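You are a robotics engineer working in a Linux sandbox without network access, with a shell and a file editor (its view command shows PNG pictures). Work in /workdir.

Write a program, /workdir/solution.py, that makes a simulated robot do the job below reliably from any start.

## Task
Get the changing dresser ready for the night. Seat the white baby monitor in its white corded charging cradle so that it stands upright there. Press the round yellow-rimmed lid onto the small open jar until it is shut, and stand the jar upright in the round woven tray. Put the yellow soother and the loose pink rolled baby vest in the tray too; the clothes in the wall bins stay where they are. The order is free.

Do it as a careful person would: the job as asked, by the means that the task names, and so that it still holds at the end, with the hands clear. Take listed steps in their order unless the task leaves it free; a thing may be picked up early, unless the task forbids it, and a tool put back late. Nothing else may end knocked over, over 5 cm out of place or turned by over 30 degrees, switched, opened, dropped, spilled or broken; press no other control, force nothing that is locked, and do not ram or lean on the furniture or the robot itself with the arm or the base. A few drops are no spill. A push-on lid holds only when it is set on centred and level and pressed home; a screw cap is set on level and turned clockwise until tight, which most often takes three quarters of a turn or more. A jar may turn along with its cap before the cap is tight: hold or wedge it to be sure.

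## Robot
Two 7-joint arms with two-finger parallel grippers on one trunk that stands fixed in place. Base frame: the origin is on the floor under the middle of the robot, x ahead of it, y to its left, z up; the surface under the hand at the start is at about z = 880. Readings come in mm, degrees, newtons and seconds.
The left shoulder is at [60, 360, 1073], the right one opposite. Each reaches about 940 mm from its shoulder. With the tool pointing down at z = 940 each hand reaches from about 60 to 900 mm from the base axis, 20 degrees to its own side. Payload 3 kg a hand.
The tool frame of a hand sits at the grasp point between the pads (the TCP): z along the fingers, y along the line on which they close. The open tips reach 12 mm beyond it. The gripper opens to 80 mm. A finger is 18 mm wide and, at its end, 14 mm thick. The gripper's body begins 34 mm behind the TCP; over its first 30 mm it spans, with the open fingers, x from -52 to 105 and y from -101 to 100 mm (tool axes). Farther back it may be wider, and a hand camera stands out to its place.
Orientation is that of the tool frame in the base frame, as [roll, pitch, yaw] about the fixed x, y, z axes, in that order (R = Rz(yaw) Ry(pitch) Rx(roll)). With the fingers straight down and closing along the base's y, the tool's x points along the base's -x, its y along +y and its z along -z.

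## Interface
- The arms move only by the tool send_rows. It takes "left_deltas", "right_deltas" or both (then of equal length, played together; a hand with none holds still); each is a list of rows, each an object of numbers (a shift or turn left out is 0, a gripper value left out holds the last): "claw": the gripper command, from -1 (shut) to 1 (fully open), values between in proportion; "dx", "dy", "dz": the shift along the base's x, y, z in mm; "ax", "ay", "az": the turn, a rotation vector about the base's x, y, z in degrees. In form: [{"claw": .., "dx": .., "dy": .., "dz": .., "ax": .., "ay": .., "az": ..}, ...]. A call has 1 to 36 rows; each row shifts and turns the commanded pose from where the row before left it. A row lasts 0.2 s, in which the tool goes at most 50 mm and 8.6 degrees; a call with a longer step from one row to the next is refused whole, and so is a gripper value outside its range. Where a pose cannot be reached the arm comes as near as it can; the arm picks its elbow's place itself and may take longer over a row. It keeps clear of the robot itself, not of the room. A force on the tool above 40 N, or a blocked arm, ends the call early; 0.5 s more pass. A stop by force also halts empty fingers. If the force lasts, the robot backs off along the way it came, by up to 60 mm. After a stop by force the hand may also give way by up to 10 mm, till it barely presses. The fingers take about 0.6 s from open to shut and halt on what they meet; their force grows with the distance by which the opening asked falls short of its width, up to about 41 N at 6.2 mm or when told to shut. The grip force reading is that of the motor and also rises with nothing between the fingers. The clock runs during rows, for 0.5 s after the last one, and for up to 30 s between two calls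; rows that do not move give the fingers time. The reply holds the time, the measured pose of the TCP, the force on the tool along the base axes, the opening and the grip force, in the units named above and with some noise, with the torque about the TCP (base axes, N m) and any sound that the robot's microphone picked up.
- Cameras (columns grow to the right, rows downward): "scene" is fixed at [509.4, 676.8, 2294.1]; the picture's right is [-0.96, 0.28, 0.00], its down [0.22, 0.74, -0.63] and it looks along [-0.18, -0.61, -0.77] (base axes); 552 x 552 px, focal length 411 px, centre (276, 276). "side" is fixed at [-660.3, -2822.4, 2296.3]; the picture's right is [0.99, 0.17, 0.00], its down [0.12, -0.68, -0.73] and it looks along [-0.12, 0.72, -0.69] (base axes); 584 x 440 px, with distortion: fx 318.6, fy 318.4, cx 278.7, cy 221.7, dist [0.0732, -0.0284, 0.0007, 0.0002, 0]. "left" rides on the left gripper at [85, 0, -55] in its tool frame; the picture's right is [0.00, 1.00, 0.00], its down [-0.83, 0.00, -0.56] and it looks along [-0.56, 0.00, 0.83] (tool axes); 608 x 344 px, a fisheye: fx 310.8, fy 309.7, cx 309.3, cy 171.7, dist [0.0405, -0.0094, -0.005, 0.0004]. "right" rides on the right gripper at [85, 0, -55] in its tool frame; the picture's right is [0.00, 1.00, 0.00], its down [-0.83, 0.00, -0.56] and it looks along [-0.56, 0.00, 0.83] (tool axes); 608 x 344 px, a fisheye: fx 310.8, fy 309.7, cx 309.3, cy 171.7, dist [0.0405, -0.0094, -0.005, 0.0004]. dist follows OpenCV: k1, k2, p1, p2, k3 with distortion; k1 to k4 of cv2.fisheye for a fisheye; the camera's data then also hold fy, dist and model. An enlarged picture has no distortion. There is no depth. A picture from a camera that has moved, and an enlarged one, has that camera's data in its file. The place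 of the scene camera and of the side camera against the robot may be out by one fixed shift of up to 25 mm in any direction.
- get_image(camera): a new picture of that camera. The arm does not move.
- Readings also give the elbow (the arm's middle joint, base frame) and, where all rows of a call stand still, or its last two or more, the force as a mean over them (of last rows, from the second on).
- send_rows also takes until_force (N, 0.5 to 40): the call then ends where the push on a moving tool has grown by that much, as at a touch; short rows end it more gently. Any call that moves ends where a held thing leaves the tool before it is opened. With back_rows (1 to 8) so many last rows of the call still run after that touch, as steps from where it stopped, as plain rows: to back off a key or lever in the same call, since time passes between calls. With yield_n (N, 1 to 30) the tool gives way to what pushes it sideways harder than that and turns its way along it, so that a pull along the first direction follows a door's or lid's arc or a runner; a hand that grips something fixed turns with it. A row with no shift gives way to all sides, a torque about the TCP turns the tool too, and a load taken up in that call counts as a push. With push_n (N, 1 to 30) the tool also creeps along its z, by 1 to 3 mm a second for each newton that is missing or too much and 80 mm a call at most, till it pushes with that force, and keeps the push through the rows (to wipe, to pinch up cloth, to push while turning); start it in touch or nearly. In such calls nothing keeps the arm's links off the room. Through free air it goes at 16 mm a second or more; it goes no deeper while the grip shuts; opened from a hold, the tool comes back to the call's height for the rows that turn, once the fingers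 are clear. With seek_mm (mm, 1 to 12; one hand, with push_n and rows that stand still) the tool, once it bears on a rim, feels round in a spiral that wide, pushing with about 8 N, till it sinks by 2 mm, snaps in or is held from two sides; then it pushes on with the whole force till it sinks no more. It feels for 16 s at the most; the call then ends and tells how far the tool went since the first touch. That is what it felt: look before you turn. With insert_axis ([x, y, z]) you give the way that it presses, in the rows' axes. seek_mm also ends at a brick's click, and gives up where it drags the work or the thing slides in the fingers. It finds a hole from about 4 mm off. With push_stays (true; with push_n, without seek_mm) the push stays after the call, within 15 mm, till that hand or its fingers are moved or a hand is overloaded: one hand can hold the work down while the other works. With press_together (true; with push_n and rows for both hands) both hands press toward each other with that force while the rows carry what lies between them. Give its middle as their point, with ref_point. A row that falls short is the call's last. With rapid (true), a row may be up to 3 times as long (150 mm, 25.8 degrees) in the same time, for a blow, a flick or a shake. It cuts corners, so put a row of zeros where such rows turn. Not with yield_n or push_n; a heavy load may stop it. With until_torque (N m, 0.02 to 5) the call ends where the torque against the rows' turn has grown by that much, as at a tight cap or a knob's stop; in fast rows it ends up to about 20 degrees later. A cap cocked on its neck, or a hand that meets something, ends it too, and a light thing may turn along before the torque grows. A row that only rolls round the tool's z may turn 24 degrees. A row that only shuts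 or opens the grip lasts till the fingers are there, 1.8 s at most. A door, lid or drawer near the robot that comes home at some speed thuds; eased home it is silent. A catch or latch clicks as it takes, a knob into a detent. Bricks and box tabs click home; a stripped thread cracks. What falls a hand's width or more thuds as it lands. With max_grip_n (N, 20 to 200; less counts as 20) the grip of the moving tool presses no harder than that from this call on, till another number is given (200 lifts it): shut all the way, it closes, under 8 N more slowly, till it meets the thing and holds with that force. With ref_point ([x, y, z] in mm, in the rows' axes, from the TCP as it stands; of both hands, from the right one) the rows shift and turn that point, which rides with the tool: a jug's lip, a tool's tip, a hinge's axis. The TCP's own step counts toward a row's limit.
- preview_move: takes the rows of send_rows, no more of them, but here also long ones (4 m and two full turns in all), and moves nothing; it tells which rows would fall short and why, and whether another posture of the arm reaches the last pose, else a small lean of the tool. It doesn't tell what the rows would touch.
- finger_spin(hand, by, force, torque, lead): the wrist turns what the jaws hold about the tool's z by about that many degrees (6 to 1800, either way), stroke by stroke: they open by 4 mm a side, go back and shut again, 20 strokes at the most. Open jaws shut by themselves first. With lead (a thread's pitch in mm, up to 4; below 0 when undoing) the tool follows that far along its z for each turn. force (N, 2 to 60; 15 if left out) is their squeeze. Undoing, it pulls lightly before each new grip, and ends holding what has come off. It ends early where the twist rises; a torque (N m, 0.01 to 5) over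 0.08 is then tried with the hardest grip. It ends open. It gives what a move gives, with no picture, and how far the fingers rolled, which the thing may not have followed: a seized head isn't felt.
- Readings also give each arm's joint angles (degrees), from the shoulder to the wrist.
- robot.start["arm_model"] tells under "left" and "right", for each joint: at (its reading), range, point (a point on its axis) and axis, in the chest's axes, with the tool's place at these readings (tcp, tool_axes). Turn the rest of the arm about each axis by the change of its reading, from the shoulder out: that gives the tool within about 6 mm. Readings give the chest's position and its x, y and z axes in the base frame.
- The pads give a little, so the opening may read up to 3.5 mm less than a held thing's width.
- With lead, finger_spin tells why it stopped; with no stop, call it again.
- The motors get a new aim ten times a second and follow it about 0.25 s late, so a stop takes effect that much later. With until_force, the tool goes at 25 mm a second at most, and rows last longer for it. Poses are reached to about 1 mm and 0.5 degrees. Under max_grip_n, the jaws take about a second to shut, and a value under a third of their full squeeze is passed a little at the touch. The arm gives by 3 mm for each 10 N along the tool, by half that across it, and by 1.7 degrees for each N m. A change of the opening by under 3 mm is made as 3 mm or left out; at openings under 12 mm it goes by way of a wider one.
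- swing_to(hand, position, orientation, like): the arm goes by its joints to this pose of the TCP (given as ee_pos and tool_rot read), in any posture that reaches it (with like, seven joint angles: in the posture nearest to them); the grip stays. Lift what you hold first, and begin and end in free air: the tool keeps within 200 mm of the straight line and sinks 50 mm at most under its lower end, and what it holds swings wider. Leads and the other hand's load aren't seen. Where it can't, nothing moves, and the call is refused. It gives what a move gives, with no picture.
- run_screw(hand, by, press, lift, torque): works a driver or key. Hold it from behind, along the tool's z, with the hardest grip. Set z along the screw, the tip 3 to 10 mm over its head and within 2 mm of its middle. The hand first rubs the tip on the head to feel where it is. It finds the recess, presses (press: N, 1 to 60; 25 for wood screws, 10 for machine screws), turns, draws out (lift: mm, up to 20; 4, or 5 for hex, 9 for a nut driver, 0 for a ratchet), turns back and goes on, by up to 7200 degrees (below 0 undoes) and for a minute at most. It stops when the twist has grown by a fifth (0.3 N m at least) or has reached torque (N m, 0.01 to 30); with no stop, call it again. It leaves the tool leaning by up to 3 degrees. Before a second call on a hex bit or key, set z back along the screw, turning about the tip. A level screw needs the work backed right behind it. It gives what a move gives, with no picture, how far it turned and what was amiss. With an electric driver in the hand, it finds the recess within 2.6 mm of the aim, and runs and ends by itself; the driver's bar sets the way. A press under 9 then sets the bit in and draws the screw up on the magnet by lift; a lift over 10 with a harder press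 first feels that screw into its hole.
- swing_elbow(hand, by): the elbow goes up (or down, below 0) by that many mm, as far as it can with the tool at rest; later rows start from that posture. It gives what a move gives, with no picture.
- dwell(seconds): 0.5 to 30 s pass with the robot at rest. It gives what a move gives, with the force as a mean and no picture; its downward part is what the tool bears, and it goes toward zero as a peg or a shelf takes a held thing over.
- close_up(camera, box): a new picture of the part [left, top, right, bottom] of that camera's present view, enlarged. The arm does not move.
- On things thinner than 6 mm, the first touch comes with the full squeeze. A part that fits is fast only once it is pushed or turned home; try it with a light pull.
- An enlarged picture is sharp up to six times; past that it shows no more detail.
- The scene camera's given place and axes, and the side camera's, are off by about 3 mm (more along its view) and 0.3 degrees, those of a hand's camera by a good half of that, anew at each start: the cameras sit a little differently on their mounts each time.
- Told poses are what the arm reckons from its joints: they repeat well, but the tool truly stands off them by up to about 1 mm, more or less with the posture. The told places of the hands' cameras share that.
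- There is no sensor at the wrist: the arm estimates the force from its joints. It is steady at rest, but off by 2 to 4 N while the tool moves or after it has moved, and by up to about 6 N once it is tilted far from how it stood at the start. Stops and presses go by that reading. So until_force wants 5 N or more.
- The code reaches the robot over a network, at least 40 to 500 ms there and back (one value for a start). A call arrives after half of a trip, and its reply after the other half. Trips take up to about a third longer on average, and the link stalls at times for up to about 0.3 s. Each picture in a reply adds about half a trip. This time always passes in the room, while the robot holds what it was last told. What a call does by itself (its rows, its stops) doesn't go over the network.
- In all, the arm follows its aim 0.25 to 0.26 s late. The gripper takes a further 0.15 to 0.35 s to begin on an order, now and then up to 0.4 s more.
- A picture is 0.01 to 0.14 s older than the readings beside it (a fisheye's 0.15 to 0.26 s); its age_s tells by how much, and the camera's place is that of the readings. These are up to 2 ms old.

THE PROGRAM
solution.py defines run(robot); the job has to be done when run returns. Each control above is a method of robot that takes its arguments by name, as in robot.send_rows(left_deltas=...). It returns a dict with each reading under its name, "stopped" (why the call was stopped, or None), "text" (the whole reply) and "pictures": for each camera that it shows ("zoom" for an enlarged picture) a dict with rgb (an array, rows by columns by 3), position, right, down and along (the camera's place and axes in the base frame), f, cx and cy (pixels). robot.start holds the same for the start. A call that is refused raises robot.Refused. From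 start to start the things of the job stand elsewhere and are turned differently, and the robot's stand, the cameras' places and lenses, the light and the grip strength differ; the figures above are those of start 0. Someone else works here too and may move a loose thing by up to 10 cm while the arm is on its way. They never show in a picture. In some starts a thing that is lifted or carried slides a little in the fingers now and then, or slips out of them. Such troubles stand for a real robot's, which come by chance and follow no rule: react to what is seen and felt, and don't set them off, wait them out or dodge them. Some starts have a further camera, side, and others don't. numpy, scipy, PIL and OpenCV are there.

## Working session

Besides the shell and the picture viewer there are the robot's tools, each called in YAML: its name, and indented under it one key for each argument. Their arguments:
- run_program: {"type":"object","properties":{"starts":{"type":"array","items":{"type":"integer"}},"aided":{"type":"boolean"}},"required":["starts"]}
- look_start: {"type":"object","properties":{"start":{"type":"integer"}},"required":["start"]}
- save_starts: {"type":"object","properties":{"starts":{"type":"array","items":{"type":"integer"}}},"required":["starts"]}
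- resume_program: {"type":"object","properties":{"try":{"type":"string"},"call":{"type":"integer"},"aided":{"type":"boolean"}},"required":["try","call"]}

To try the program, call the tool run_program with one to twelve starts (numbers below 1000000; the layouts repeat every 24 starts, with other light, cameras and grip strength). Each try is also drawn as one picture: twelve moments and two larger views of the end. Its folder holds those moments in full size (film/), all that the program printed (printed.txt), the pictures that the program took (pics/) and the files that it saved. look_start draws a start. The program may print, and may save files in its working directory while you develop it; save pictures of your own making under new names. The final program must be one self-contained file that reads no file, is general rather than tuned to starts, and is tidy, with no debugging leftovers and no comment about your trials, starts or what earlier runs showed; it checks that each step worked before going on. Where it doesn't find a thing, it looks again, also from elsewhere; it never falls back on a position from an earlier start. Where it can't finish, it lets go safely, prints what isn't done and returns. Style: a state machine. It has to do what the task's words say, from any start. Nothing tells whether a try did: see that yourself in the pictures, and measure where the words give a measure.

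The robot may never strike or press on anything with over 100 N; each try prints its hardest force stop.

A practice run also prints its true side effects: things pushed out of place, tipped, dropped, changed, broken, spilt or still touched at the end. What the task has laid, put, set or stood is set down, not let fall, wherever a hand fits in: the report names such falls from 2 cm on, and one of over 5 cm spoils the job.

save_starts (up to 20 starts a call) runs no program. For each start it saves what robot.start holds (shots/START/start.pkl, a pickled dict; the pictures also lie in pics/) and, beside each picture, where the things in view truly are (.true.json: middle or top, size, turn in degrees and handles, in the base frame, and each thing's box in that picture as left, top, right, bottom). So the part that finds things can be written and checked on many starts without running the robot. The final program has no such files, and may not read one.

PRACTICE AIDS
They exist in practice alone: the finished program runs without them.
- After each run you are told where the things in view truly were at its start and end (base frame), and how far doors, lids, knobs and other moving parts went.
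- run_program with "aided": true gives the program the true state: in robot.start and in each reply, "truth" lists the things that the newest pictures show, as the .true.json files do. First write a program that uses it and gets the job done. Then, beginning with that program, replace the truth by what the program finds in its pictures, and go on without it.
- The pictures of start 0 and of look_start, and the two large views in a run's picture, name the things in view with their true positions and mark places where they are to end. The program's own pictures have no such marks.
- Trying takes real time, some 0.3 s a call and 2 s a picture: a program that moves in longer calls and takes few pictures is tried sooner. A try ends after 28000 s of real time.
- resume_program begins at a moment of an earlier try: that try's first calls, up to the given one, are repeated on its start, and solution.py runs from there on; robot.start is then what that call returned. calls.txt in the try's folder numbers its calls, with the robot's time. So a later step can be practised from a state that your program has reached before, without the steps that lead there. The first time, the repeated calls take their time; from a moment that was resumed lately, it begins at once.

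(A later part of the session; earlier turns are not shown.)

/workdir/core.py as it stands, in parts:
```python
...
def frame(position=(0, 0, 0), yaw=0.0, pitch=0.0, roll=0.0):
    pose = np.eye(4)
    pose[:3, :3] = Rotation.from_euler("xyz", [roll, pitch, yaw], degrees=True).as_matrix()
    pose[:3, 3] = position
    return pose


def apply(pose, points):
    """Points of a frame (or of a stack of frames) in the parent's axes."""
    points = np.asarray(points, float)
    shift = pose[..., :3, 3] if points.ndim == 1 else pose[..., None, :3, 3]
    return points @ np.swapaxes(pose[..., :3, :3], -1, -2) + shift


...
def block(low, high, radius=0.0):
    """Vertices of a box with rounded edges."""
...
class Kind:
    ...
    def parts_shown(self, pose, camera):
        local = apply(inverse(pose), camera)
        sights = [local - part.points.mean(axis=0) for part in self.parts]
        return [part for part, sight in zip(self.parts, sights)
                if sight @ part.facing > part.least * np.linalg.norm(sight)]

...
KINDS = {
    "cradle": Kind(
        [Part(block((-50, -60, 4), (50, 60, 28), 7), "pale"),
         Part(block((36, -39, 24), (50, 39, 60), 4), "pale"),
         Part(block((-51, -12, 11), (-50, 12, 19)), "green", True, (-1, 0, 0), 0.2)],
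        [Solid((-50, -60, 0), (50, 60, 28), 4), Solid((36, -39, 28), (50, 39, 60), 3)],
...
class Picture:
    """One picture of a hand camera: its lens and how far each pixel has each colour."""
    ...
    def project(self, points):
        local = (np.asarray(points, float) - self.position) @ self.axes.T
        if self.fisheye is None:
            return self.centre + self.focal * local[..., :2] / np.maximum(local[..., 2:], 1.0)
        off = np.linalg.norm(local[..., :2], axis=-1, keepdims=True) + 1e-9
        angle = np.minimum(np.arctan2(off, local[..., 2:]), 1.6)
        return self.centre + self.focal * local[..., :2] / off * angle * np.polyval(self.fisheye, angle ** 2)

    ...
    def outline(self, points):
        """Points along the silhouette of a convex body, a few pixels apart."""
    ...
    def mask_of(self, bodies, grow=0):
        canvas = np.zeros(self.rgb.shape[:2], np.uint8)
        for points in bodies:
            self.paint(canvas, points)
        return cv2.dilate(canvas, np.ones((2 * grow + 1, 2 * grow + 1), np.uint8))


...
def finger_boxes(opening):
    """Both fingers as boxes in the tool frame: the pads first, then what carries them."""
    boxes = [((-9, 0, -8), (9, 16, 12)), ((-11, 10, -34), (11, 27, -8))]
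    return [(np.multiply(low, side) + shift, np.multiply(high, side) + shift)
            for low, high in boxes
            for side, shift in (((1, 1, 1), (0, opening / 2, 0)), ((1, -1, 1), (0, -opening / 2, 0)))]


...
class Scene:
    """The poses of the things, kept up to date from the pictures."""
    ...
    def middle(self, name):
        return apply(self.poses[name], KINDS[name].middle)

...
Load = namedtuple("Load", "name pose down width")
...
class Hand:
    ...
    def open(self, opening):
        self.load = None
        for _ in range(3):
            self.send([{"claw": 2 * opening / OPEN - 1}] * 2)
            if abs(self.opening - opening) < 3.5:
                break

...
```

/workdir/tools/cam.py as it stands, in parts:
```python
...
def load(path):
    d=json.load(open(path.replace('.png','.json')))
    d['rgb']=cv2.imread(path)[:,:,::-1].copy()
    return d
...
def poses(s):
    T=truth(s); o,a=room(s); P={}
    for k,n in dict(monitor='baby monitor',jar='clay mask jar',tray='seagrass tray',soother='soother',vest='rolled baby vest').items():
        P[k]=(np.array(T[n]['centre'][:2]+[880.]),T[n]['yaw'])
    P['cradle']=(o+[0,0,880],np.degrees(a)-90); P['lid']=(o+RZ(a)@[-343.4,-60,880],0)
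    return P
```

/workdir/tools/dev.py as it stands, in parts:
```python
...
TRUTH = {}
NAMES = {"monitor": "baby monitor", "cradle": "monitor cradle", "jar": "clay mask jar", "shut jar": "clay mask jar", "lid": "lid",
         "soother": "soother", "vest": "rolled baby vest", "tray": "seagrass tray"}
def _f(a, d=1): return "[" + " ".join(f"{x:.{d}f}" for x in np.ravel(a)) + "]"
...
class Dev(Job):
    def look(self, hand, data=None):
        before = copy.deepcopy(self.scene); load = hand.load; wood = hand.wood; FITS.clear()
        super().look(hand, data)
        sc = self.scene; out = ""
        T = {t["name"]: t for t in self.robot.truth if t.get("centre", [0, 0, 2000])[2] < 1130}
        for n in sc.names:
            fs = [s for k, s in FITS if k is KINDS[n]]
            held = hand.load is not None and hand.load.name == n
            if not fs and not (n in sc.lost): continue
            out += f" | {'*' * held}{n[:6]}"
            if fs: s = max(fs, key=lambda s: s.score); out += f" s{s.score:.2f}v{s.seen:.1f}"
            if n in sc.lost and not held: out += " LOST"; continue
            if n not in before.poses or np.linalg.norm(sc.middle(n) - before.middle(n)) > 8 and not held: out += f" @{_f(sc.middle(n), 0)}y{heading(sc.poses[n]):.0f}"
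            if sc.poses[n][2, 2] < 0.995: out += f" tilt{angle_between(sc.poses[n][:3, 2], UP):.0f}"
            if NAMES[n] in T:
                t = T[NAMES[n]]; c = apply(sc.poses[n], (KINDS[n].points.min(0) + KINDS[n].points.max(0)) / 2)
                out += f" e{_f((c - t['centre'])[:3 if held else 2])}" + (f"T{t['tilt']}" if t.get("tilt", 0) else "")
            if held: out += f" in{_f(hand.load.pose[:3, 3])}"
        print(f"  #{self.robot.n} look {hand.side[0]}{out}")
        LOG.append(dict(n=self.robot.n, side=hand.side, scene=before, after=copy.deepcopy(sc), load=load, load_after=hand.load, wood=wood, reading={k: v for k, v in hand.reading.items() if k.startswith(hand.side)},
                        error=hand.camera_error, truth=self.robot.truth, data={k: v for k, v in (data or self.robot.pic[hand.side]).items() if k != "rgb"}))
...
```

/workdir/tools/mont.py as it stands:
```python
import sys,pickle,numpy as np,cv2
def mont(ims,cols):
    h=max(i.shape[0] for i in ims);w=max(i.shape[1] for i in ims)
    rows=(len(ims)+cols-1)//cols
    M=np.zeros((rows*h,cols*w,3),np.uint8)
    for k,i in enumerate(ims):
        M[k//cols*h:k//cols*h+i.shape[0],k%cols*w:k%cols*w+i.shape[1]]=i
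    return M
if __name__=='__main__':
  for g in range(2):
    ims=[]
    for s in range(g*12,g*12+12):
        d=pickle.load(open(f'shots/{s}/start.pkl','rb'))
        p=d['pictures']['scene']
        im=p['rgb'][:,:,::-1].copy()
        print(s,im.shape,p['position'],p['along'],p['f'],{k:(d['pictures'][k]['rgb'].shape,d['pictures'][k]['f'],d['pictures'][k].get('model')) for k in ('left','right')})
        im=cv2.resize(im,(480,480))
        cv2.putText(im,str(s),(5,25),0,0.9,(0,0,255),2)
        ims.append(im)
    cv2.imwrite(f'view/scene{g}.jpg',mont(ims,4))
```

View /workdir/runs/005_start2/film.png

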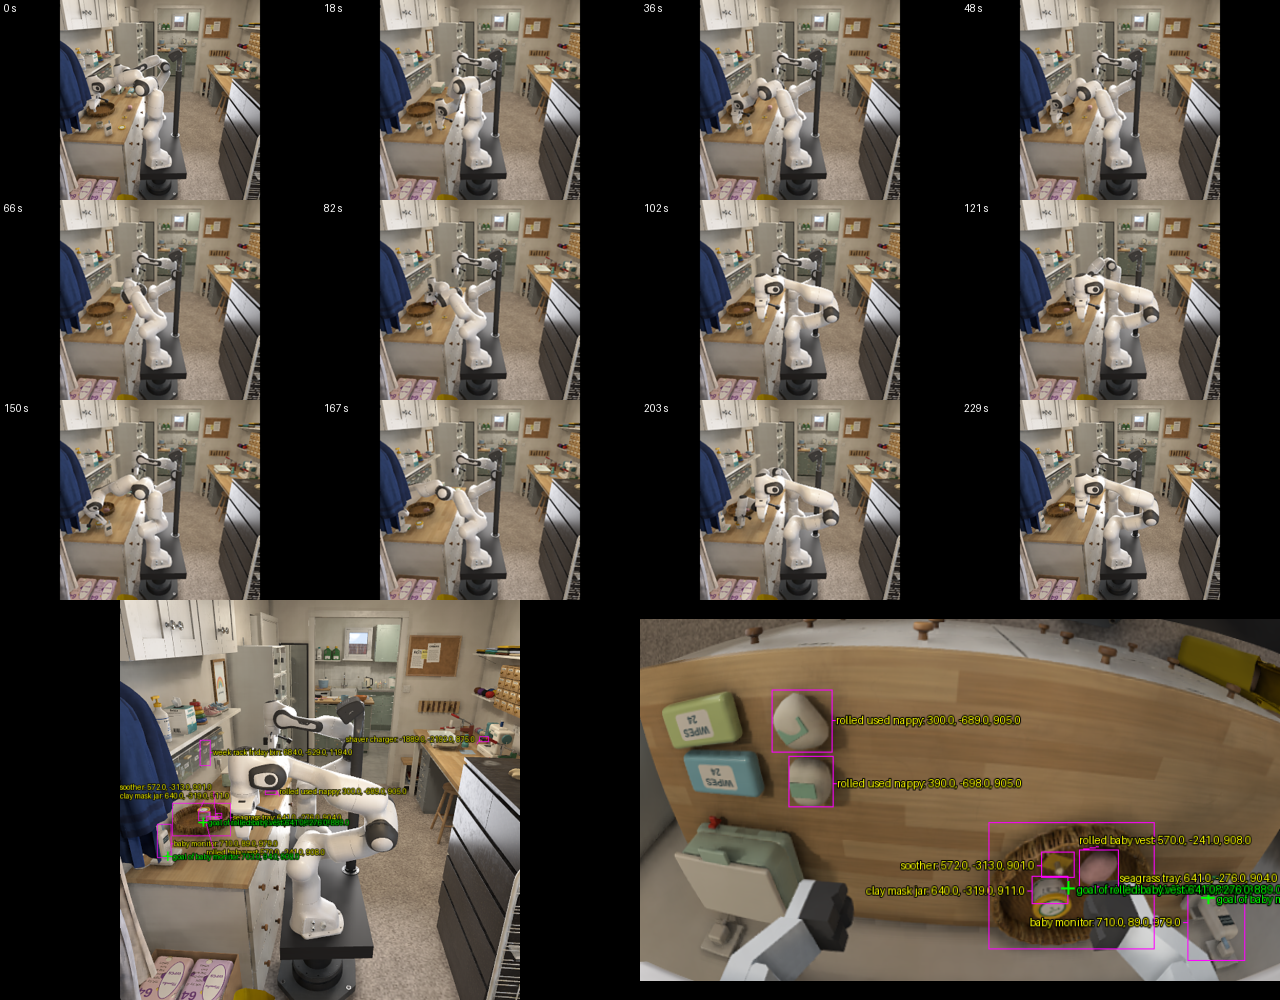

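```bash
cd /workdir && cut -c1-230 runs/005_start2/printed.txt
```

```text
  #0 look l | cradle s0.75v1.0 @[705 92 892]y-6 e[1.7 -1.6] | tray s0.15v0.9 LOST | monito s0.37v0.3 LOST | jar s0.74v1.0 @[566 51 904]y-0 e[-0.7 -0.5] | lid LOST | soothe LOST | vest LOST
  #0 look r | cradle s0.84v0.7 e[1.7 -1.6] | tray s0.78v1.0 @[636 -275 904]y-0 e[-4.7 0.6] | monito s0.03v0.8 LOST | jar s0.77v1.0 e[-0.8 1.1] | lid s0.79v1.0 @[354 69 885]y-0 e[-1.8 -0.9] | soothe s0.77v1.0 @[358 -124 882]y93 e[-
SURVEY
  #2 t4 send_rows r n9 uf- [249.5 -470.1 1229.7 0.1 -0.0] w79.9 g0.0 F[-0 0 1] J[0 -64 -14 142 -13 102 -9] 
  #4 t6 send_rows l n8 uf- [333.5 101.0 1215.8 -5.8 -7.9] w79.9 g0.0 F[-1 -1 -1] J[26 -29 12 124 10 91 30] 
  #5 look l | cradle s0.76v1.0 | tray s0.73v0.5 e[-4.7 0.6] | monito s0.87v1.0 @[454 183 936]y-47 e[-0.3 -0.1] | jar s0.81v1.0 e[-1.5 -0.6] | lid s0.83v1.0 e[-1.1 -0.1] | soothe s0.61v1.0 e[0.2 0.2] | vest s0.65v1.0 @[327 -324 902
CHOOSE
  MOVE lid left cost 1.2 w71 [355 70 893 0 -0] -> [566 51 936 0 0]  cpu0.1
APPROACH
  #7 t10 send_rows l n8 uf- [354.9 69.4 963.5 0.1 -0.2] w79.9 g0.0 F[-1 -0 -0] J[24 -14 21 151 8 42 38] 
  #8 look l | tray s0.68v0.3 e[-4.7 0.6] | jar s0.68v0.2 e[-1.5 -0.6] | lid s0.89v1.0 e[-0.4 -0.5] | soothe s0.60v0.9 e[3.0 -0.1]
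  #9 t13 send_rows l n10 uf8 [355.8 69.6 928.5 0.1 0.3] w79.9 g0.0 F[-2 0 0] J[23 -9 22 153 6 36 41] 
  #10 look l | tray s0.58v0.2 e[-4.7 0.6] | lid s0.82v1.0 e[-1.3 -0.2] | soothe s0.81v0.3 e[3.0 -0.1]
  #11 t16 send_rows l n10 uf8 [355.7 68.9 893.5 -0.3 -0.1] w79.9 g0.1 F[-2 0 -0] J[22 -3 23 153 2 30 42] 
  #12 look l | lid s0.77v1.0 e[-0.8 -0.3]
GRASP
  #13 t17 send_rows l n1 uf- [355.7 68.8 893.6 -0.3 -0.1] w70.7 g34.5 F[-2 0 -0] J[22 -3 23 153 2 30 42] 
  #14 t18 send_rows l n2 uf- [355.7 68.8 893.6 -0.3 -0.1] w70.7 g34.8 F[-2 0 -0] J[22 -3 23 153 2 30 42] 
  #15 t20 send_rows l n5 uf- [355.4 69.5 918.3 -0.3 -0.1] w70.7 g35.1 F[-2 -0 -1] J[23 -8 22 153 5 34 41] 
  #16 look l | *lid s0.89v1.0 e[1.9 -0.5 -1.3] in[-1.6 -0.1 15.4] | soothe s0.80v0.2 e[3.0 -0.1]
CARRY
  #18 t24 send_rows l n13 uf- [492.7 6.4 958.9 -0.3 -0.6] w70.7 g35.0 F[-1 -1 -1] J[19 11 20 123 -4 47 42] 
  #19 look l | tray s0.82v0.5 e[-4.7 0.6] | *lid s0.90v1.0 e[1.9 0.1 -1.7]T1 in[-1.3 -0.2 15.4]
  #21 t27 send_rows l n7 uf- [564.3 51.9 964.1 -0.2 -0.3] w70.7 g34.4 F[-2 0 -1] J[16 15 17 116 -5 50 35] 
  #22 look l | tray s0.83v0.4 e[-4.7 0.6] | jar s0.75v0.4 e[-1.5 -0.6] | *lid s0.92v1.0 e[1.2 -0.4 -1.3] in[-1.0 -0.3 15.2]
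PRESS
  #23 t28 send_rows l n3 uf- [564.4 51.3 953.3 -0.2 -0.8] w70.7 g34.9 F[-1 -0 -0] J[16 16 16 116 -6 49 35] 
  #24 t30 send_rows l n3 uf- [565.3 51.1 954.5 -0.2 -0.8] w70.7 g35.1 F[-1 -0 -0] J[16 16 16 116 -6 49 35] 
  #25 t31 send_rows l n3 uf- [564.1 52.5 954.5 -0.2 -0.3] w70.7 g34.6 F[-1 -0 0] J[16 16 16 117 -6 49 35] 
  #26 t32 send_rows l n3 uf- [565.1 51.3 954.3 -0.2 -0.3] w70.7 g35.0 F[-2 -0 0] J[16 16 16 116 -6 49 35] 
  #27 look l | tray s0.78v0.4 e[-4.7 0.6] | jar s0.76v0.3 e[-1.5 -0.6] | *lid s0.91v1.0 e[0.7 0.4 -1.8] in[-0.7 0.1 14.8]
  #28 t34 send_rows l n3 uf- [564.8 51.3 946.9 -0.2 -0.7] w70.7 g34.7 F[-1 -1 0] J[16 17 16 116 -6 48 35] 
  #29 t36 send_rows l n13 uf8 [564.8 51.2 942.2 -0.2 -0.4] w70.7 g35.0 F[-2 -2 -0] J[16 17 16 117 -6 48 36] stopped in row 7 (left hand): TOUCH
  #30 t39 send_rows l n13 uf32.0 [566.0 50.5 940.2 0.2 0.1] w70.7 g35.1 F[-6 3 28] J[17 18 16 116 -8 48 37] 
  #31 t41 send_rows l n5 uf- [566.2 50.8 941.4 -0.2 -0.4] w70.7 g34.8 F[-2 -0 7] J[15 17 16 117 -5 46 34] 
  #32 t42 send_rows l n3 uf- [563.6 52.3 950.7 -0.1 -0.9] w70.7 g35.0 F[-1 -1 -1] J[16 16 16 116 -5 49 35] 
  #33 t44 send_rows l n3 uf- [565.3 50.8 953.3 -0.1 -0.4] w70.7 g34.9 F[-0 0 -2] J[16 16 16 116 -6 49 35] 
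  #34 t45 send_rows l n3 uf- [565.1 51.7 953.4 -0.4 -0.5] w70.7 g35.4 F[-0 -0 -2] J[16 16 16 116 -6 49 35] 
  #35 look l | tray s0.74v0.4 e[-4.7 0.6] | jar s0.75v0.3 e[-1.5 -0.6] | *lid s0.90v1.0 e[0.9 -0.2 -2.0]T3 in[-1.3 0.1 14.1]
  #36 t46 send_rows l n3 uf- [564.6 50.5 946.5 -0.5 -4.1] w70.7 g35.1 F[-0 -1 -0] J[15 18 17 114 -4 52 33] 
  #37 t48 send_rows l n3 uf- [565.5 51.6 946.5 -0.5 -4.1] w70.7 g35.2 F[-1 -2 -1] J[15 18 17 114 -4 53 33] 
  #38 t50 send_rows l n13 uf8 [565.8 51.3 941.5 -0.3 -3.6] w70.7 g34.4 F[-0 -0 -0] J[15 18 17 114 -4 51 33] stopped in row 8 (left hand): TOUCH
  #39 t53 send_rows l n13 uf32.0 [567.9 50.9 935.6 -0.3 -3.7] w70.6 g34.6 F[-2 2 20] J[15 20 16 114 -4 51 34]  heard: snap
RELEASE
  #40 t55 send_rows l n2 uf- [568.0 51.1 935.8 -0.3 -3.7] w79.9 g0.0 F[0 0 1] J[15 19 16 114 -4 51 34] 
  #41 t57 send_rows l n7 uf- [570.3 52.4 995.4 -0.2 -4.0] w79.9 g0.0 F[-1 -1 -1] J[15 15 17 110 -3 59 33] 
  #42 look l | cradle s0.79v0.8 e[5.2 -0.8] | tray s0.79v0.5 e[-4.7 0.6] | shut j s0.84v1.0 e[-0.3 -0.4]
SURVEY
  #44 t60 send_rows l n10 uf- [337.4 101.7 1216.0 -6.0 -7.9] w79.9 g0.1 F[-2 -0 -1] J[18 -30 17 124 12 92 26] 
  #45 look l | cradle s0.75v1.0 | tray s0.75v0.5 e[-4.7 0.6] | monito s0.85v1.0 e[-0.1 0.2] | soothe s0.60v1.0 e[0.0 0.3] | vest s0.55v1.0 e[-1.6 -0.2] | shut j s0.67v1.0 e[-0.3 -0.4]
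CHOOSE
  MOVE vest left cost 4.2 w48 [327 -323 904 -86 -0] -> [569 -243 910 -26 0]  cpu1.9
APPROACH
  #47 t66 send_rows l n13 uf- [327.4 -323.1 973.5 -86.4 -0.1] w79.9 g0.0 F[-1 -0 -0] J[46 44 33 75 -24 68 -6] 
  #48 look l | tray s0.70v0.2 e[-4.7 0.6] | vest s0.84v1.0 e[-0.2 0.6]
  #49 t69 send_rows l n9 uf8 [329.0 -322.5 939.8 -86.3 0.0] w79.9 g0.2 F[-1 -1 0] J[46 45 32 77 -25 64 -5] 
  #50 look l | vest s0.81v1.0 e[-0.3 -0.2]
  #51 t72 send_rows l n10 uf8 [328.7 -323.3 904.3 -85.8 -0.0] w79.9 g0.0 F[-1 -0 -0] J[46 48 31 78 -26 61 -4] 
  #52 look l | vest s0.91v0.9 e[1.3 -1.1]
GRASP
  #53 t76 send_rows l n1 uf- [328.9 -323.5 904.2 -85.9 -0.0] w34.9 g17.5 F[-1 -0 2] J[46 48 31 78 -26 61 -5] 
  #54 t77 send_rows l n2 uf- [328.9 -323.4 904.2 -85.9 -0.0] w34.9 g17.1 F[-1 1 3] J[46 48 31 78 -26 61 -5] 
  #55 t78 send_rows l n5 uf- [329.2 -323.3 929.1 -85.9 -0.0] w34.9 g17.4 F[-2 -1 -0] J[46 46 32 77 -25 64 -5] 
  #56 look l | *vest s0.47v0.6 e[0.3 -1.6 0.4] in[-1.3 -0.0 24.2]
CARRY
  #58 t82 send_rows l n9 uf- [487.9 -269.3 985.5 -46.2 -0.0] w34.9 g17.3 F[-2 -1 -2] J[42 48 23 63 -17 73 17] 
  #59 look l | tray s0.87v0.6 e[-0.6 2.9] | *vest s0.49v0.6 e[2.0 -1.5 -0.4] in[-1.7 -0.1 24.4]
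  #61 t85 send_rows l n8 uf- [570.9 -240.0 935.4 -26.2 0.1] w34.9 g17.4 F[-1 -1 -1] J[41 58 18 51 -15 73 29] 
  #62 look l | tray s0.92v0.7 e[-1.9 1.4] | *vest s0.50v0.6 e[1.8 -1.1 -0.7] in[-2.2 -0.1 24.6]
SET_DOWN
  #63 t86 send_rows l n4 uf- [570.0 -241.0 922.4 -26.2 0.1] w34.9 g16.7 F[-2 -0 -1] J[41 58 17 51 -16 72 29] 
  #64 t89 send_rows l n10 uf6 [570.2 -241.0 910.2 -26.2 -0.0] w34.9 g17.5 F[-1 -1 -1] J[41 59 17 52 -16 71 29] stopped in row 8 (left hand): TOUCH
RELEASE
  #65 t90 send_rows l n2 uf- [570.4 -241.4 910.5 -26.2 -0.5] w79.9 g0.0 F[-1 -1 -1] J[41 60 17 50 -16 72 29] 
  #66 t92 send_rows l n7 uf- [570.4 -241.2 979.8 -26.2 -0.4] w79.9 g0.1 F[-1 -2 -1] J[42 58 17 44 -14 80 28] 
  #67 look l | tray s0.91v0.8 e[-2.2 1.4] | vest s0.83v1.0 e[-0.2 -0.1]
SURVEY
  #69 t96 send_rows l n13 uf- [334.8 116.4 1216.2 -8.0 -7.9] w79.9 g0.1 F[-1 -0 0] J[23 -31 12 125 9 92 25] 
  #70 look l | cradle s0.75v1.0 | tray s0.70v0.4 e[-2.2 1.4] | monito s0.85v1.0 e[0.2 0.6] | soothe s0.60v1.0 e[0.0 0.2] | vest s0.52v0.8 e[-0.2 -0.1] | shut j s0.68v1.0 e[-0.3 -0.4]
CHOOSE
  MOVE soother right cost 2.9 w16 [360 -124 901 2 -0] -> [571 -307 907 62 0]  cpu2.5
APPROACH
  #72 t102 send_rows l n11 uf- [250.5 469.9 1230.2 -0.1 -0.1] w79.9 g0.1 F[0 0 -2] J[10 -67 -19 141 -17 104 -2] 
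  #74 t105 send_rows r n12 uf- [360.5 -123.9 970.1 1.5 0.2] w50.0 g0.1 F[0 -0 2] J[14 -22 26 156 13 44 27] 
  #75 look r | tray s0.68v0.3 e[-2.2 1.4] | soothe s0.86v1.0 e[-0.5 0.1]
  #76 t108 send_rows r n9 uf8 [359.9 -123.8 936.4 3.1 -0.3] w50.0 g0.1 F[1 0 2] J[14 -17 26 158 12 38 26] 
  #77 look r | soothe s0.89v1.0 e[-0.3 0.0]
  #78 t111 send_rows r n10 uf8 [360.1 -124.1 901.1 3.5 0.2] w50.0 g0.0 F[1 1 2] J[12 -11 28 159 10 30 28] 
  #79 look r | soothe s0.88v1.0 e[-0.1 0.1]
GRASP
  #80 t114 send_rows r n1 uf- [360.1 -124.1 901.1 3.5 0.2] w16.0 g17.0 F[1 1 2] J[12 -11 28 159 10 30 28] 
  #81 t115 send_rows r n2 uf- [360.1 -124.1 901.1 3.5 0.2] w16.0 g17.4 F[1 1 2] J[12 -11 28 159 10 30 28] 
  #82 t117 send_rows r n5 uf- [359.9 -123.6 926.3 3.5 0.2] w16.0 g17.6 F[-0 -0 1] J[13 -15 27 158 12 36 26] 
  #83 look r | *soothe s0.91v0.8 e[-0.1 0.4 -0.2] in[0.1 -0.0 21.0]
CARRY
  #85 t121 send_rows r n10 uf- [508.0 -252.6 985.2 45.4 -0.2] w16.0 g17.6 F[0 -0 1] J[6 -8 8 142 1 46 -33] 
  #86 look r | tray s0.88v0.7 e[-2.7 -0.5] | *soothe s0.88v0.8 e[-0.3 0.5 -1.1] in[0.1 0.3 21.8] | vest s0.71v0.4 e[-0.2 -0.1] | shut j s0.86v0.3 e[-0.3 -0.4]
  #88 t124 send_rows r n8 uf- [570.6 -309.3 933.1 65.4 0.3] w16.0 g17.9 F[-0 -1 1] J[3 6 3 134 -0 40 -60] 
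  #89 look r | tray s0.91v0.7 e[-2.3 -3.8] | *soothe s0.90v0.8 e[-0.6 0.7 -0.5] in[0.0 0.2 21.1]
SET_DOWN
  #90 t127 send_rows r n4 uf- [571.6 -311.7 918.4 65.4 -0.2] w16.0 g17.4 F[1 -1 2] J[3 7 3 134 -1 38 -59] 
  #91 t129 send_rows r n10 uf6 [572.3 -312.5 907.2 65.4 -0.3] w16.0 g17.4 F[1 -0 2] J[3 9 3 134 -1 37 -59] stopped in row 7 (right hand): TOUCH
RELEASE
  #92 t130 send_rows r n2 uf- [572.3 -312.5 907.2 65.4 -0.3] w50.0 g0.1 F[1 0 2] J[3 9 3 134 -1 37 -59] 
  #93 t132 send_rows r n7 uf- [571.6 -312.4 977.3 65.4 -0.3] w50.0 g0.0 F[-0 0 2] J[3 2 3 132 -0 47 -60] 
  #94 look r | tray s0.95v0.8 e[-2.8 -3.2] | soothe s0.75v1.0 e[0.2 -0.3] | vest s0.83v0.8 e[-0.2 -0.1]
SURVEY
  #96 t136 send_rows r n12 uf- [274.6 -273.8 1215.8 -8.9 -8.2] w79.9 g0.0 F[1 -1 1] J[-3 -56 12 140 12 103 14] 
  #97 look r | cradle s0.87v0.4 | tray s0.86v0.8 e[-2.8 -3.2] | monito s0.84v0.5 e[0.2 0.6] | soothe s0.68v1.0 e[0.2 -0.3] | vest s0.68v1.0 e[-0.2 -0.1] | shut j s0.69v1.0 e[-0.3 -0.4]
CHOOSE
  MOVE monitor left cost 5.8 w34 [460 189 976 -136 30] -> [713 101 1000 -99 30]  cpu2.6
APPROACH
  #99 t141 send_rows r n7 uf- [250.3 -470.2 1230.0 0.2 0.1] w79.9 g0.0 F[1 -0 2] J[-6 -63 -12 142 -11 100 -13] 
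  #101 t150 send_rows l n34 uf- [485.2 213.6 1036.7 -136.2 29.9] w68.0 g0.1 F[0 -3 -1] J[55 -6 -45 128 21 75 -134] 
  #102 look l | tray s0.74v0.4 e[-2.8 -3.2] | monito s0.56v0.8 e[-1.7 -1.6] | vest s0.12v1.0 LOST | shut j s0.48v1.0 e[0.2 0.8]
  #103 t152 send_rows l n10 uf8 [471.2 198.8 1006.4 -136.7 29.9] w68.0 g0.1 F[-1 -2 -1] J[56 -5 -43 132 22 70 -135] 
  #104 look l | tray s0.47v0.4 e[-2.8 -3.2] | monito s0.57v0.7 e[-2.0 -1.7] | soothe s0.05v0.8 LOST | vest s0.07v1.0 LOST | shut j s0.53v0.9 e[0.7 0.6]
  #105 t156 send_rows l n10 uf8 [457.5 187.3 975.8 -136.7 30.3] w68.0 g0.0 F[-1 -3 -2] J[56 -4 -42 136 25 66 -137] 
  #106 look l | tray s0.36v0.3 e[-2.8 -3.2] | monito s0.52v0.5 e[-2.0 -2.0] | soothe LOST | vest s0.06v1.0 LOST | shut j s0.39v0.6 e[0.7 0.6]
GRASP
  #107 t158 send_rows l n1 uf- [457.6 187.2 975.8 -136.4 30.3] w34.0 g35.5 F[-0 -3 -1] J[56 -4 -42 136 26 65 -136] 
  #108 t159 send_rows l n2 uf- [457.6 187.2 975.8 -136.4 30.3] w34.0 g34.9 F[-0 -3 -1] J[56 -4 -42 136 26 65 -136] 
  #109 t161 send_rows l n5 uf- [457.3 186.7 1000.8 -136.5 30.3] w34.0 g35.7 F[-2 -3 -3] J[56 -7 -41 135 23 68 -133] 
  #110 look l | tray s0.45v0.3 e[-2.8 -3.2] | *monito s0.71v0.5 e[-1.1 -1.6 0.3] in[41.4 0.0 86.4] | soothe LOST | vest s0.07v1.0 LOST | shut j s0.49v0.7 e[0.7 0.3]
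CARRY
  #112 t164 send_rows l n12 uf- [654.9 168.0 1017.9 -109.4 30.1] w34.0 g34.7 F[-2 -2 -3] J[49 26 -46 101 49 77 -123] 
  #113 look l | cradle s0.90v0.8 e[1.0 -4.5] | tray s0.67v0.5 e[-2.8 -3.2] | *monito s0.88v0.5 e[-0.2 -0.8 0.1] in[42.9 -0.1 85.9] | soothe LOST | vest LOST | shut j s0.20v0.4 e[0.7 0.3]
  #115 t167 send_rows l n6 uf- [712.0 95.0 1024.4 -99.5 30.1] w34.0 g35.5 F[-1 -2 -2] J[46 35 -41 86 55 75 -108] 
  #116 look l | cradle s0.82v0.3 e[1.0 -4.5] | tray s0.37v0.2 e[-2.8 -3.2] | *monito s0.94v0.4 e[-0.2 -0.9 -0.4] in[43.2 -0.1 85.7] | soothe s0.27v0.9 LOST | vest s0.14v0.4 LOST | shut j s0.30v1.0 LOST
SET_DOWN
  #117 t169 send_rows l n4 uf- [711.7 94.6 1012.2 -98.9 30.5] w34.0 g35.6 F[-0 -2 -2] J[47 36 -42 88 57 74 -110] 
  #118 t171 send_rows l n11 uf6 [711.8 94.7 1004.2 -98.9 30.5] w34.0 g35.7 F[-2 -1 -0] J[47 37 -41 88 57 73 -110] stopped in row 6 (left hand): TOUCH
RELEASE
  #119 t172 send_rows l n2 uf- [711.8 94.6 1004.2 -99.0 30.5] w68.0 g0.0 F[-2 -1 -0] J[47 37 -41 88 57 73 -110] 
  #120 t174 send_rows l n7 uf- [717.2 130.1 1064.2 -98.9 30.5] w68.0 g0.0 F[-1 -1 -2] J[44 33 -43 84 53 79 -108] 
  #121 look l | cradle s0.84v0.4 e[1.0 -4.5] | tray s0.33v0.6 LOST | monito s0.84v0.6 e[0.7 -0.5] | soothe s0.23v0.9 LOST | vest s0.32v1.0 LOST | shut j s0.07v1.0 LOST
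SURVEY
  #123 t181 send_rows l n24 uf- [332.5 100.3 1215.5 -6.5 -7.8] w79.9 g0.1 F[-1 0 -2] J[27 -29 11 124 9 91 30] 
  #124 look l | cradle s0.76v0.6 | tray s0.05v0.7 LOST | soothe s0.50v1.0 e[-5.7 -2.3] | vest s0.76v0.6 e[2.0 1.2] | shut j s0.70v1.0 e[-1.0 -0.4]
  #126 t184 send_rows l n11 uf- [250.2 470.9 1229.4 0.1 -0.2] w79.9 g0.0 F[-1 0 -1] J[15 -68 -21 141 -20 105 2] 
  #128 t186 send_rows r n6 uf- [288.7 -296.3 1215.7 -6.4 -8.1] w79.9 g0.1 F[1 0 1] J[-3 -54 9 140 9 102 10] 
  #129 look r | cradle s0.88v0.4 | tray s0.71v0.9 e[-0.7 -1.9] | soothe s0.72v1.0 e[-2.4 -0.5] | vest s0.72v1.0 e[-3.7 0.2] | shut j s0.69v1.0 e[-1.5 0.9]
CHOOSE
  MOVE shut jar right cost 3.2 w62 [565 57 910 30 15] -> [640 -278 916 10 15]  cpu2.5
APPROACH
  #131 t193 send_rows r n13 uf- [549.3 47.9 978.1 29.9 15.0] w79.9 g0.1 F[-1 -1 0] J[6 18 35 117 -23 35 26] 
  #132 look r | cradle s0.69v0.5 e[1.0 -4.5] | shut j s0.83v1.0 e[-0.5 -0.3]
  #133 t196 send_rows r n10 uf8 [559.0 51.6 943.9 30.0 15.1] w79.9 g0.1 F[0 -0 0] J[9 23 32 116 -27 32 28] 
  #134 look r | shut j s0.69v1.0 e[-1.1 -0.6]
  #135 t198 send_rows r n9 uf8 [565.9 55.3 910.5 30.0 15.1] w79.9 g0.0 F[-1 -1 -0] J[11 28 29 114 -31 29 31] 
  #136 look r | shut j s0.75v0.8 e[1.4 1.0]
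  #137 t200 send_rows r n3 uf- [567.9 56.2 909.7 30.0 15.1] w79.9 g0.2 F[0 -1 -0] J[11 28 29 114 -31 30 31] 
GRASP
  #138 t202 send_rows r n1 uf- [568.5 56.0 909.4 30.0 14.7] w63.0 g26.4 F[-0 -1 0] J[11 28 29 113 -30 30 30] 
  #139 t203 send_rows r n2 uf- [568.5 56.1 909.4 30.0 14.7] w63.0 g26.3 F[-0 -0 0] J[11 28 29 113 -30 30 30] 
  #140 t205 send_rows r n5 uf- [568.6 56.3 934.6 30.0 14.8] w63.0 g26.1 F[-1 -1 -2] J[10 26 30 113 -28 32 29] 
  #141 look r | *shut j s0.89v0.6 e[-0.2 0.2 0.1]T1 in[11.4 -0.0 28.8]
CARRY
  #143 t211 send_rows r n15 uf- [625.5 -232.2 967.5 -0.5 17.4] w63.0 g26.3 F[-0 -1 -2] J[-8 8 21 132 -16 25 26] 
  #144 look r | tray s0.92v0.3 e[-0.7 -1.9] | soothe s0.88v0.9 e[0.5 -1.1] | vest s0.95v0.6 e[-3.1 0.6] | *shut j s0.93v0.6 e[0.5 -0.3 -0.9]T3 in[11.1 -0.2 29.7]
  #146 t215 send_rows r n8 uf- [641.3 -317.7 942.6 -20.3 18.7] w63.0 g26.8 F[-0 -0 -3] J[-13 11 17 131 -27 24 47] 
  #147 look r | tray s0.51v0.2 e[-0.7 -1.9] | soothe s0.88v0.5 e[0.5 -1.1] | vest s0.92v0.2 e[-3.1 0.6] | *shut j s0.92v0.6 e[0.6 -0.7 -0.6]T4 in[10.8 -0.2 29.6]
SET_DOWN
  #148 t217 send_rows r n4 uf- [640.7 -317.3 929.5 -20.8 18.7] w63.0 g26.5 F[-0 -0 -2] J[-12 13 16 131 -30 22 49] 
  #149 t220 send_rows r n11 uf6 [641.2 -318.8 917.4 -20.3 19.1] w63.0 g26.6 F[-1 0 -0] J[-12 14 15 131 -32 20 51] stopped in row 9 (right hand): TOUCH
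RELEASE
  #150 t221 send_rows r n2 uf- [641.2 -318.8 917.3 -20.2 19.1] w79.9 g0.1 F[-1 -0 0] J[-12 14 15 131 -32 20 51] 
  #151 t223 send_rows r n7 uf- [619.5 -310.3 983.3 -20.3 19.2] w79.9 g0.1 F[-0 -0 -0] J[-13 3 18 134 -21 27 43] 
  #152 look r | tray s0.64v0.4 e[-3.1 -0.5] | soothe s0.85v0.7 e[0.5 -1.1] | vest s0.93v0.3 e[-3.1 0.6] | shut j s0.72v1.0 e[0.4 -0.2]
SURVEY
  #154 t227 send_rows r n11 uf- [288.9 -296.8 1216.4 -6.2 -8.1] w79.9 g0.0 F[1 0 2] J[0 -53 7 139 8 102 12] 
  #155 look r | cradle s0.85v0.4 | tray s0.82v0.8 e[-0.7 -1.6] | soothe s0.75v1.0 e[0.5 -1.1] | vest s0.71v1.0 e[-3.1 0.6] | shut j s0.60v1.0 e[0.4 -0.2]
CHOOSE
FINISH
  #157 t229 send_rows r n6 uf- [249.4 -470.3 1230.0 -0.4 -0.0] w79.9 g0.0 F[0 1 0] J[-3 -64 -13 142 -12 101 -11] 
camera errors ['[2.0 0.8 -1.6]', '[0.4 1.1 -0.7]'] tries {'lid': 1, 'vest': 1, 'soother': 1, 'monitor': 1, 'shut jar': 1}
```

```bash
cd /workdir && ls runs/005_start2 runs/005_start2/pics | head -40; cat tools/tv.py; cat tools/show.py; cat tools/fake.py; head -c 1500 runs/005_start2/calls.txt
```

```text
runs/005_start2:
calls.txt
film
film.png
log.pkl
pics
printed.txt
solution.py

runs/005_start2/pics:
000_left.json
000_left.png
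000_right.json
000_right.png
000_scene.json
000_scene.png
000_side.json
000_side.png
006_left.json
006_left.png
009_left.json
009_left.png
012_left.json
012_left.png
014_left.json
014_left.png
019_left.json
019_left.png
023_left.json
023_left.png
026_left.json
026_left.png
032_left.json
032_left.png
042_left.json
042_left.png
051_left.json
051_left.png
055_left.json
055_left.png
import sys,time,pickle; sys.path[:0]=['/workdir','/workdir/tools']
from core import *
import cam; from mont import mont
def tool_from_cam(p):
    ax=np.array([p['right'],p['down'],p['along']]); loc=np.array([[0,1,0],[-0.8278,0,-0.5611],[-0.5611,0,0.8278]])
    T=np.eye(4); T[:3,:3]=ax.T@loc; T[:3,3]=np.array(p['position'])-T[:3,:3]@[85.7,0,-54.7]; return T
def fingers(pic,T,w): return pic.mask_of([apply(T,block(np.minimum(a,b),np.maximum(a,b))) for a,b in finger_boxes(w)],3)
def true_poses(s):
    return {k:frame(v[0],v[1]+90) for k,v in cam.poses(s).items()}
def draw(pic,sc,cov=None):
    im=pic.rgb[:,:,::-1].copy()
    if cov is not None: im[cov>0]//=2
    for n,P in sc.poses.items():
        if n in sc.lost: continue
        for part in KINDS[n].parts:
            pts=apply(P,part.points)
            if ((pts-pic.position)@pic.axes[2]).max()>0:
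                cv2.polylines(im,[np.clip(pic.project(pic.outline(pts))*8,-1e4,1e4).astype(np.int32)],True,(255,0,0),1,cv2.LINE_AA,3)
    return im
def err(n,P,T):
    d=apply(P,KINDS[n].middle)-apply(T,KINDS[n].middle); y=wrapped(heading(P)-heading(T))
    if n in('vest','soother'): y=(y+90)%180-90
    if KINDS[n].round: y=0
    return d,y
if __name__=='__main__':
    ims=[]
    for s in map(int,sys.argv[1:]):
        d=pickle.load(open(f'/workdir/shots/{s}/start.pkl','rb')); sc=Scene(); TP=true_poses(s); log={}
        note=sc.note
        def n2(p,name,sg): log[name]=sg; note(p,name,sg)
        sc.note=n2
        t=time.time()
        for h in HANDS:
            pic=Picture(d['pictures'][h],WOOD); cov=fingers(pic,tool_from_cam(d['pictures'][h]),80)
            sc.observe(pic,cov); ims.append(draw(pic,sc,cov))
        out=f'{s:2d} {time.time()-t:.1f}s '
        for n in sc.names:
            if n in sc.lost: out+=f'| {n[:4]} ---- '; continue
            dd,y=err(n,sc.poses[n],TP[n]); out+=f'| {n[:4]} {dd[0]:.0f},{dd[1]:.0f},{y:.0f} s{log[n].score:.2f}'+(' BAD' if np.linalg.norm(dd)>10 or abs(y)>12 else '')
        print(out,flush=True)
    cv2.imwrite('/workdir/view/a.jpg',mont(ims[:12],3))
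import sys,cv2
sys.path.insert(0,'/workdir/tools')
from mont import mont
out,cols=sys.argv[1],int(sys.argv[2])
ims=[]
for f in sys.argv[3:]:
    i=cv2.imread(f); cv2.putText(i,f.split('/')[-1],(4,14),0,0.5,(0,0,255),1); ims.append(i)
cv2.imwrite('/workdir/view/'+out,mont(ims,cols))
"""kinematic-only fake robot with perfect perception, to exercise planner + state machine"""
import sys,time,pickle; sys.path[:0]=['/workdir','/workdir/tools']
import core; from core import *
from tv import true_poses
class Fake:
    class Refused(Exception): pass
    def __init__(s,start):
        s.start=pickle.load(open(f'/workdir/shots/{start%24}/start.pkl','rb')); s.st=dict(s.start); s.t=0; s.calls=0; s.pics=0
        s.world=true_poses(start); s.held={}
        chest=frame(s.start['chest position']); s.arms={h:Arm(s.start['arm_model'][h],chest) for h in HANDS}
    def pose(s,h): return frame(s.st[h+'_ee_pos'],*s.st[h+'_tool_rot'][::-1])
    def preview_move(s,**k): return {'text':'every row is in reach'}
    def swing_elbow(s,hand,by):
        pass
        s.st=dict(s.st); a=stance_of(frame(s.start[hand+'_ee_pos'],*s.start[hand+'_tool_rot'][::-1])); s.t+=2
        s.st[hand+'_joint angles']=s.arms[hand].follow(s.arms[hand].rest,a,stance_of(s.pose(hand))[None])[0][0]; return s.st
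    def swing_to(s,hand,**k): print('     SWING'); return s.swing_elbow(hand,0)
    def send_rows(s,left_deltas=None,right_deltas=None,until_force=None,**k):
        h='left' if left_deltas else 'right'; rows=left_deltas or right_deltas; st=s.st=dict(s.st); st['stopped']=None; st['text']=''; s.calls+=1; s.t+=0.7
        assert len(rows)<=36
        for r in rows:
            P=s.pose(h); d=np.array([r.get(a,0) for a in('dx','dy','dz')]); w=np.array([r.get(a,0) for a in('ax','ay','az')])
            assert np.linalg.norm(d)<=50 and np.linalg.norm(w)<=8.6,r
            s.t+=max(0.2,np.linalg.norm(d)/25 if until_force else 0)
            Q=shifted(turned(P,w,P[:3,3]),d)
            if h in s.held:
                n,X=s.held[h]; W=Q@X; mid=apply(W,KINDS[n].middle); sc=Scene(); sc.poses=s.world; fl=sc.floor_at(n,mid)
                if n=='lid' and fl>900: fl-=2 if until_force!=PRESS_FORCE else 4
                if until_force and KINDS[n].lowest(W)<fl:
                    st['stopped']='force'; Q=shifted(Q,(fl-KINDS[n].lowest(W))*UP)
                    if until_force==PRESS_FORCE: st['text']='snap'
                s.world[n]=Q@X
                if st['text']=='snap': s.world['shut jar']=s.world.pop('jar'); s.world.pop('lid'); s.held.pop(h)
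            a=stance_of(P); j,ok=s.arms[h].follow(np.array(st[h+'_joint angles']),a,stance_of(Q,a[3])[None],steps=1)
            if not ok[0] and getattr(s,'un',0)!=s.calls: s.un=s.calls; print('   UNREACHED',h,stance_of(Q).round(),j.round())
            st[h+'_joint angles']=j[0]; st[h+'_ee_pos']=Q[:3,3]; st[h+'_tool_rot']=Rotation.from_matrix(Q[:3,:3]).as_euler('xyz',degrees=True)
            if 'claw' in r:
                w=(r['claw']+1)*40; st[h+'_finger_force']=0
                if w==0:
                    n=s.job.move.name; s.held[h]=(n,inverse(Q)@s.world[n]); w=s.job.move.grip.width; st[h+'_finger_force']=20
                else: s.held.pop(h,None)
                st[h+'_gripper_width']=w
            if st['stopped']: break
        return st
class J(Job):
    def look(s,hand,data=None):
        sc=s.scene; sc.pictures+=1; s.robot.pics+=1
        for n in sc.names: sc.poses[n]=s.robot.world[n]; sc.seen_at[n]=sc.pictures
        sc.lost=set()
    def choose(s):
        t=time.time(); r=super().choose(); m=s.move
        if r is State.APPROACH: print(f'  {m.name:9s}{m.hand.side:6s} cost {m.cost:.1f} w{m.grip.width}',m.pick.round().astype(int),'->',m.place.round().astype(int),'STAGE' if m.goal.spots[0][2]==TABLE else '',f'{time.time()-t:.1f}s',m.hand.joints.round().astype(int))
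        return r
_route=Planner.route
def route(s,hand,end,without=()):
    try: return _route(s,hand,end,without)
    except Setback:
        b=balls_for(hand.opening if hand.load else OPEN,hand.load); w=(hand.load.name,) if hand.load else ()
        print('   noroute',hand.side,hand.stance.round(),end.round(),hand.joints.round(),s.hand_spare(np.array([hand.stance,end]),b,w,877).round(),hand.arm.follow(hand.joints,hand.stance,end[None])); raise
Planner.route=route
if __name__=='__main__':
  for s in map(int,sys.argv[1:]):
    t=time.time(); r=Fake(s); j=r.job=J(r); print('start',s); j.run(); print(f'  sim {r.t:.0f}s calls {r.calls} pics {r.pics} cpu {time.time()-t:.0f}',flush=True)
1 1.4 s preview_move
2 3.8 s send_rows
3 4.0 s preview_move
4 6.3 s send_rows
5 6.5 s get_image
6 7.4 s preview_move
7 9.7 s send_rows
8 9.9 s get_image
9 12.7 s send_rows
10 12.8 s get_image
11 15.7 s send_rows
12 15.8 s get_image
13 17.2 s send_rows
14 18.3 s send_rows
15 20.0 s send_rows
16 20.1 s get_image
17 20.7 s preview_move
18 24.2 s send_rows
19 24.4 s get_image
20 24.8 s preview_move
21 26.9 s send_rows
22 27.1 s get_image
23 28.5 s send_rows
24 29.8 s send_rows
25 31.1 s send_rows
26 32.3 s send_rows
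27 32.5 s get_image
28 33.9 s send_rows
29 36.1 s send_rows
30 39.3 s send_rows
31 41.0 s send_rows
32 42.3 s send_rows
33 43.5 s send_rows
34 44.8 s send_rows
35 45.0 s get_image
36 46.4 s send_rows
37 47.7 s send_rows
38 49.9 s send_rows
39 53.2 s send_rows
40 55.1 s send_rows
41 57.2 s send_rows
42 57.4 s get_image
43 57.7 s preview_move
44 60.4 s send_rows
45 60.5 s get_image
46 62.8 s preview_move
47 66.1 s send_rows
48 66.2 s get_image
49 68.8 s send_rows
50 69.0 s get_image
51 71.8 s send_rows
52 72.0 s get_image
53 75.7 s send_rows
54 76.8 s send_rows
55 78.5 s send_rows
56 78.6 s get_image
57 79.2 s preview_move
58 81.7 s send_rows
59 81.9 s get_image
60 82.3 s preview_move
61 84.6 s send_rows
62 84.7 s get_image
63 86.4 s send_rows
64 88.6 s send_rows
65 90.3 s send_rows
66 92.4 s send_rows
67 92.6 s get_image
68 92.9 s preview_move
69 96.2 s send_rows
70 96.4 s get_image
71 99.2 s preview_move
72 102.1 s send_rows
73 102.3 s preview_move
74 105.4 s send_row
```

```bash
cd /workdir && cat > tools/rp.py <<'E'
"""replay helpers: rp.py RUN n1 n2 ... [-z name] draws the looks with the fitted poses"""
import sys,glob,pickle,os; sys.path[:0]=['/workdir','/workdir/tools']
from core import *
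from mont import mont
NAMES = {"monitor": "baby monitor", "cradle": "monitor cradle", "jar": "clay mask jar", "shut jar": "clay mask jar", "lid": "lid",
         "soother": "soother", "vest": "rolled baby vest", "tray": "seagrass tray"}
def rundir(r): return glob.glob(f'/workdir/runs/{int(r):03d}_*')[0]
def scene_of(d):
    s=Scene(); s.__dict__.update(copy.deepcopy(d)); return s
def looks(r):
    d=rundir(r); L=pickle.load(open(d+'/log.pkl','rb'))
    fs=[f for f in sorted(glob.glob(d+'/pics/*.png'),key=lambda f:int(os.path.basename(f).split('_')[0])) if f.endswith(('left.png','right.png'))]
    assert len(fs)==len(L),(len(fs),len(L))
    for e,f in zip(L,fs):
        e['file']=f; h=e['side']; e['run']=r
        e['pose']=frame(e['reading'][h+'_ee_pos'],*e['reading'][h+'_tool_rot'][::-1]); e['opening']=e['reading'][h+'_gripper_width']
        e['T']={t['name']:t for t in e['truth']}
        for k in('load','load_after'): e[k]=Load(*e[k]) if e[k] else None
    return L
def picture(e,correct=True):
    p=Picture(dict(e['data'],rgb=cv2.imread(e['file'])[:,:,::-1].copy()),e['wood'])
    if correct and e['error'] is not None: p.position=p.position-e['pose'][:3,:3]@e['error']
    cov=p.mask_of([apply(e['pose'],block(np.minimum(a,b),np.maximum(a,b))) for a,b in finger_boxes(e['opening'])],grow=2)
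    return p,cov
def overlay(p,poses,k=1,box=None,colour=(255,0,0),im=None):
    if im is None: im=cv2.resize(p.rgb[:,:,::-1].copy(),None,fx=k,fy=k,interpolation=cv2.INTER_CUBIC)
    for n,P in poses.items():
        for part in KINDS[n].parts_shown(P,p.position):
            pts=apply(P,part.points)
            if ((pts-p.position)@p.axes[2]).max()>0:
                cv2.polylines(im,[np.clip(((p.project(p.outline(pts))+.5)*k-.5)*8,-1e5,1e5).astype(np.int32)],True,colour,1,cv2.LINE_AA,3)
    return im
def crop(im,p,pt,k,w=600,h=460):
    c=(p.project(pt)*k).astype(int); x=int(np.clip(c[0]-w//2,0,im.shape[1]-w)); y=int(np.clip(c[1]-h//2,0,im.shape[0]-h)); return im[y:y+h,x:x+w]
if __name__=='__main__':
    a=sys.argv[1:]; z=None; k=1
    if '-z' in a: i=a.index('-z'); z=a[i+1]; k=float(a[i+2]); a=a[:i]
    L={e['n']:e for e in looks(a[0])}; ims=[]
    for n in a[1:]:
        e=L[int(n)]; p,cov=picture(e); sc=scene_of(e['after'])
        held=e['load_after'].name if e['load_after'] else None
        im=overlay(p,{n:P for n,P in sc.poses.items() if n not in sc.lost or n==held},k)
        im=overlay(p,{n:P for n,P in sc.poses.items() if n in sc.lost and n!=held},k,colour=(0,0,255),im=im)
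        if z: im=crop(im,p,sc.middle(z),k).copy()
        cv2.putText(im,str(n),(4,14),0,0.5,(0,0,255),1); ims.append(im)
    cv2.imwrite('/workdir/view/a.jpg',mont(ims,min(3,len(ims)) if len(ims)!=4 else 2),[1,92])
E
timeout 100 python tools/rp.py 5 10 12 16 19 22 35 -z lid 2.5
```

```text
(no output)
```

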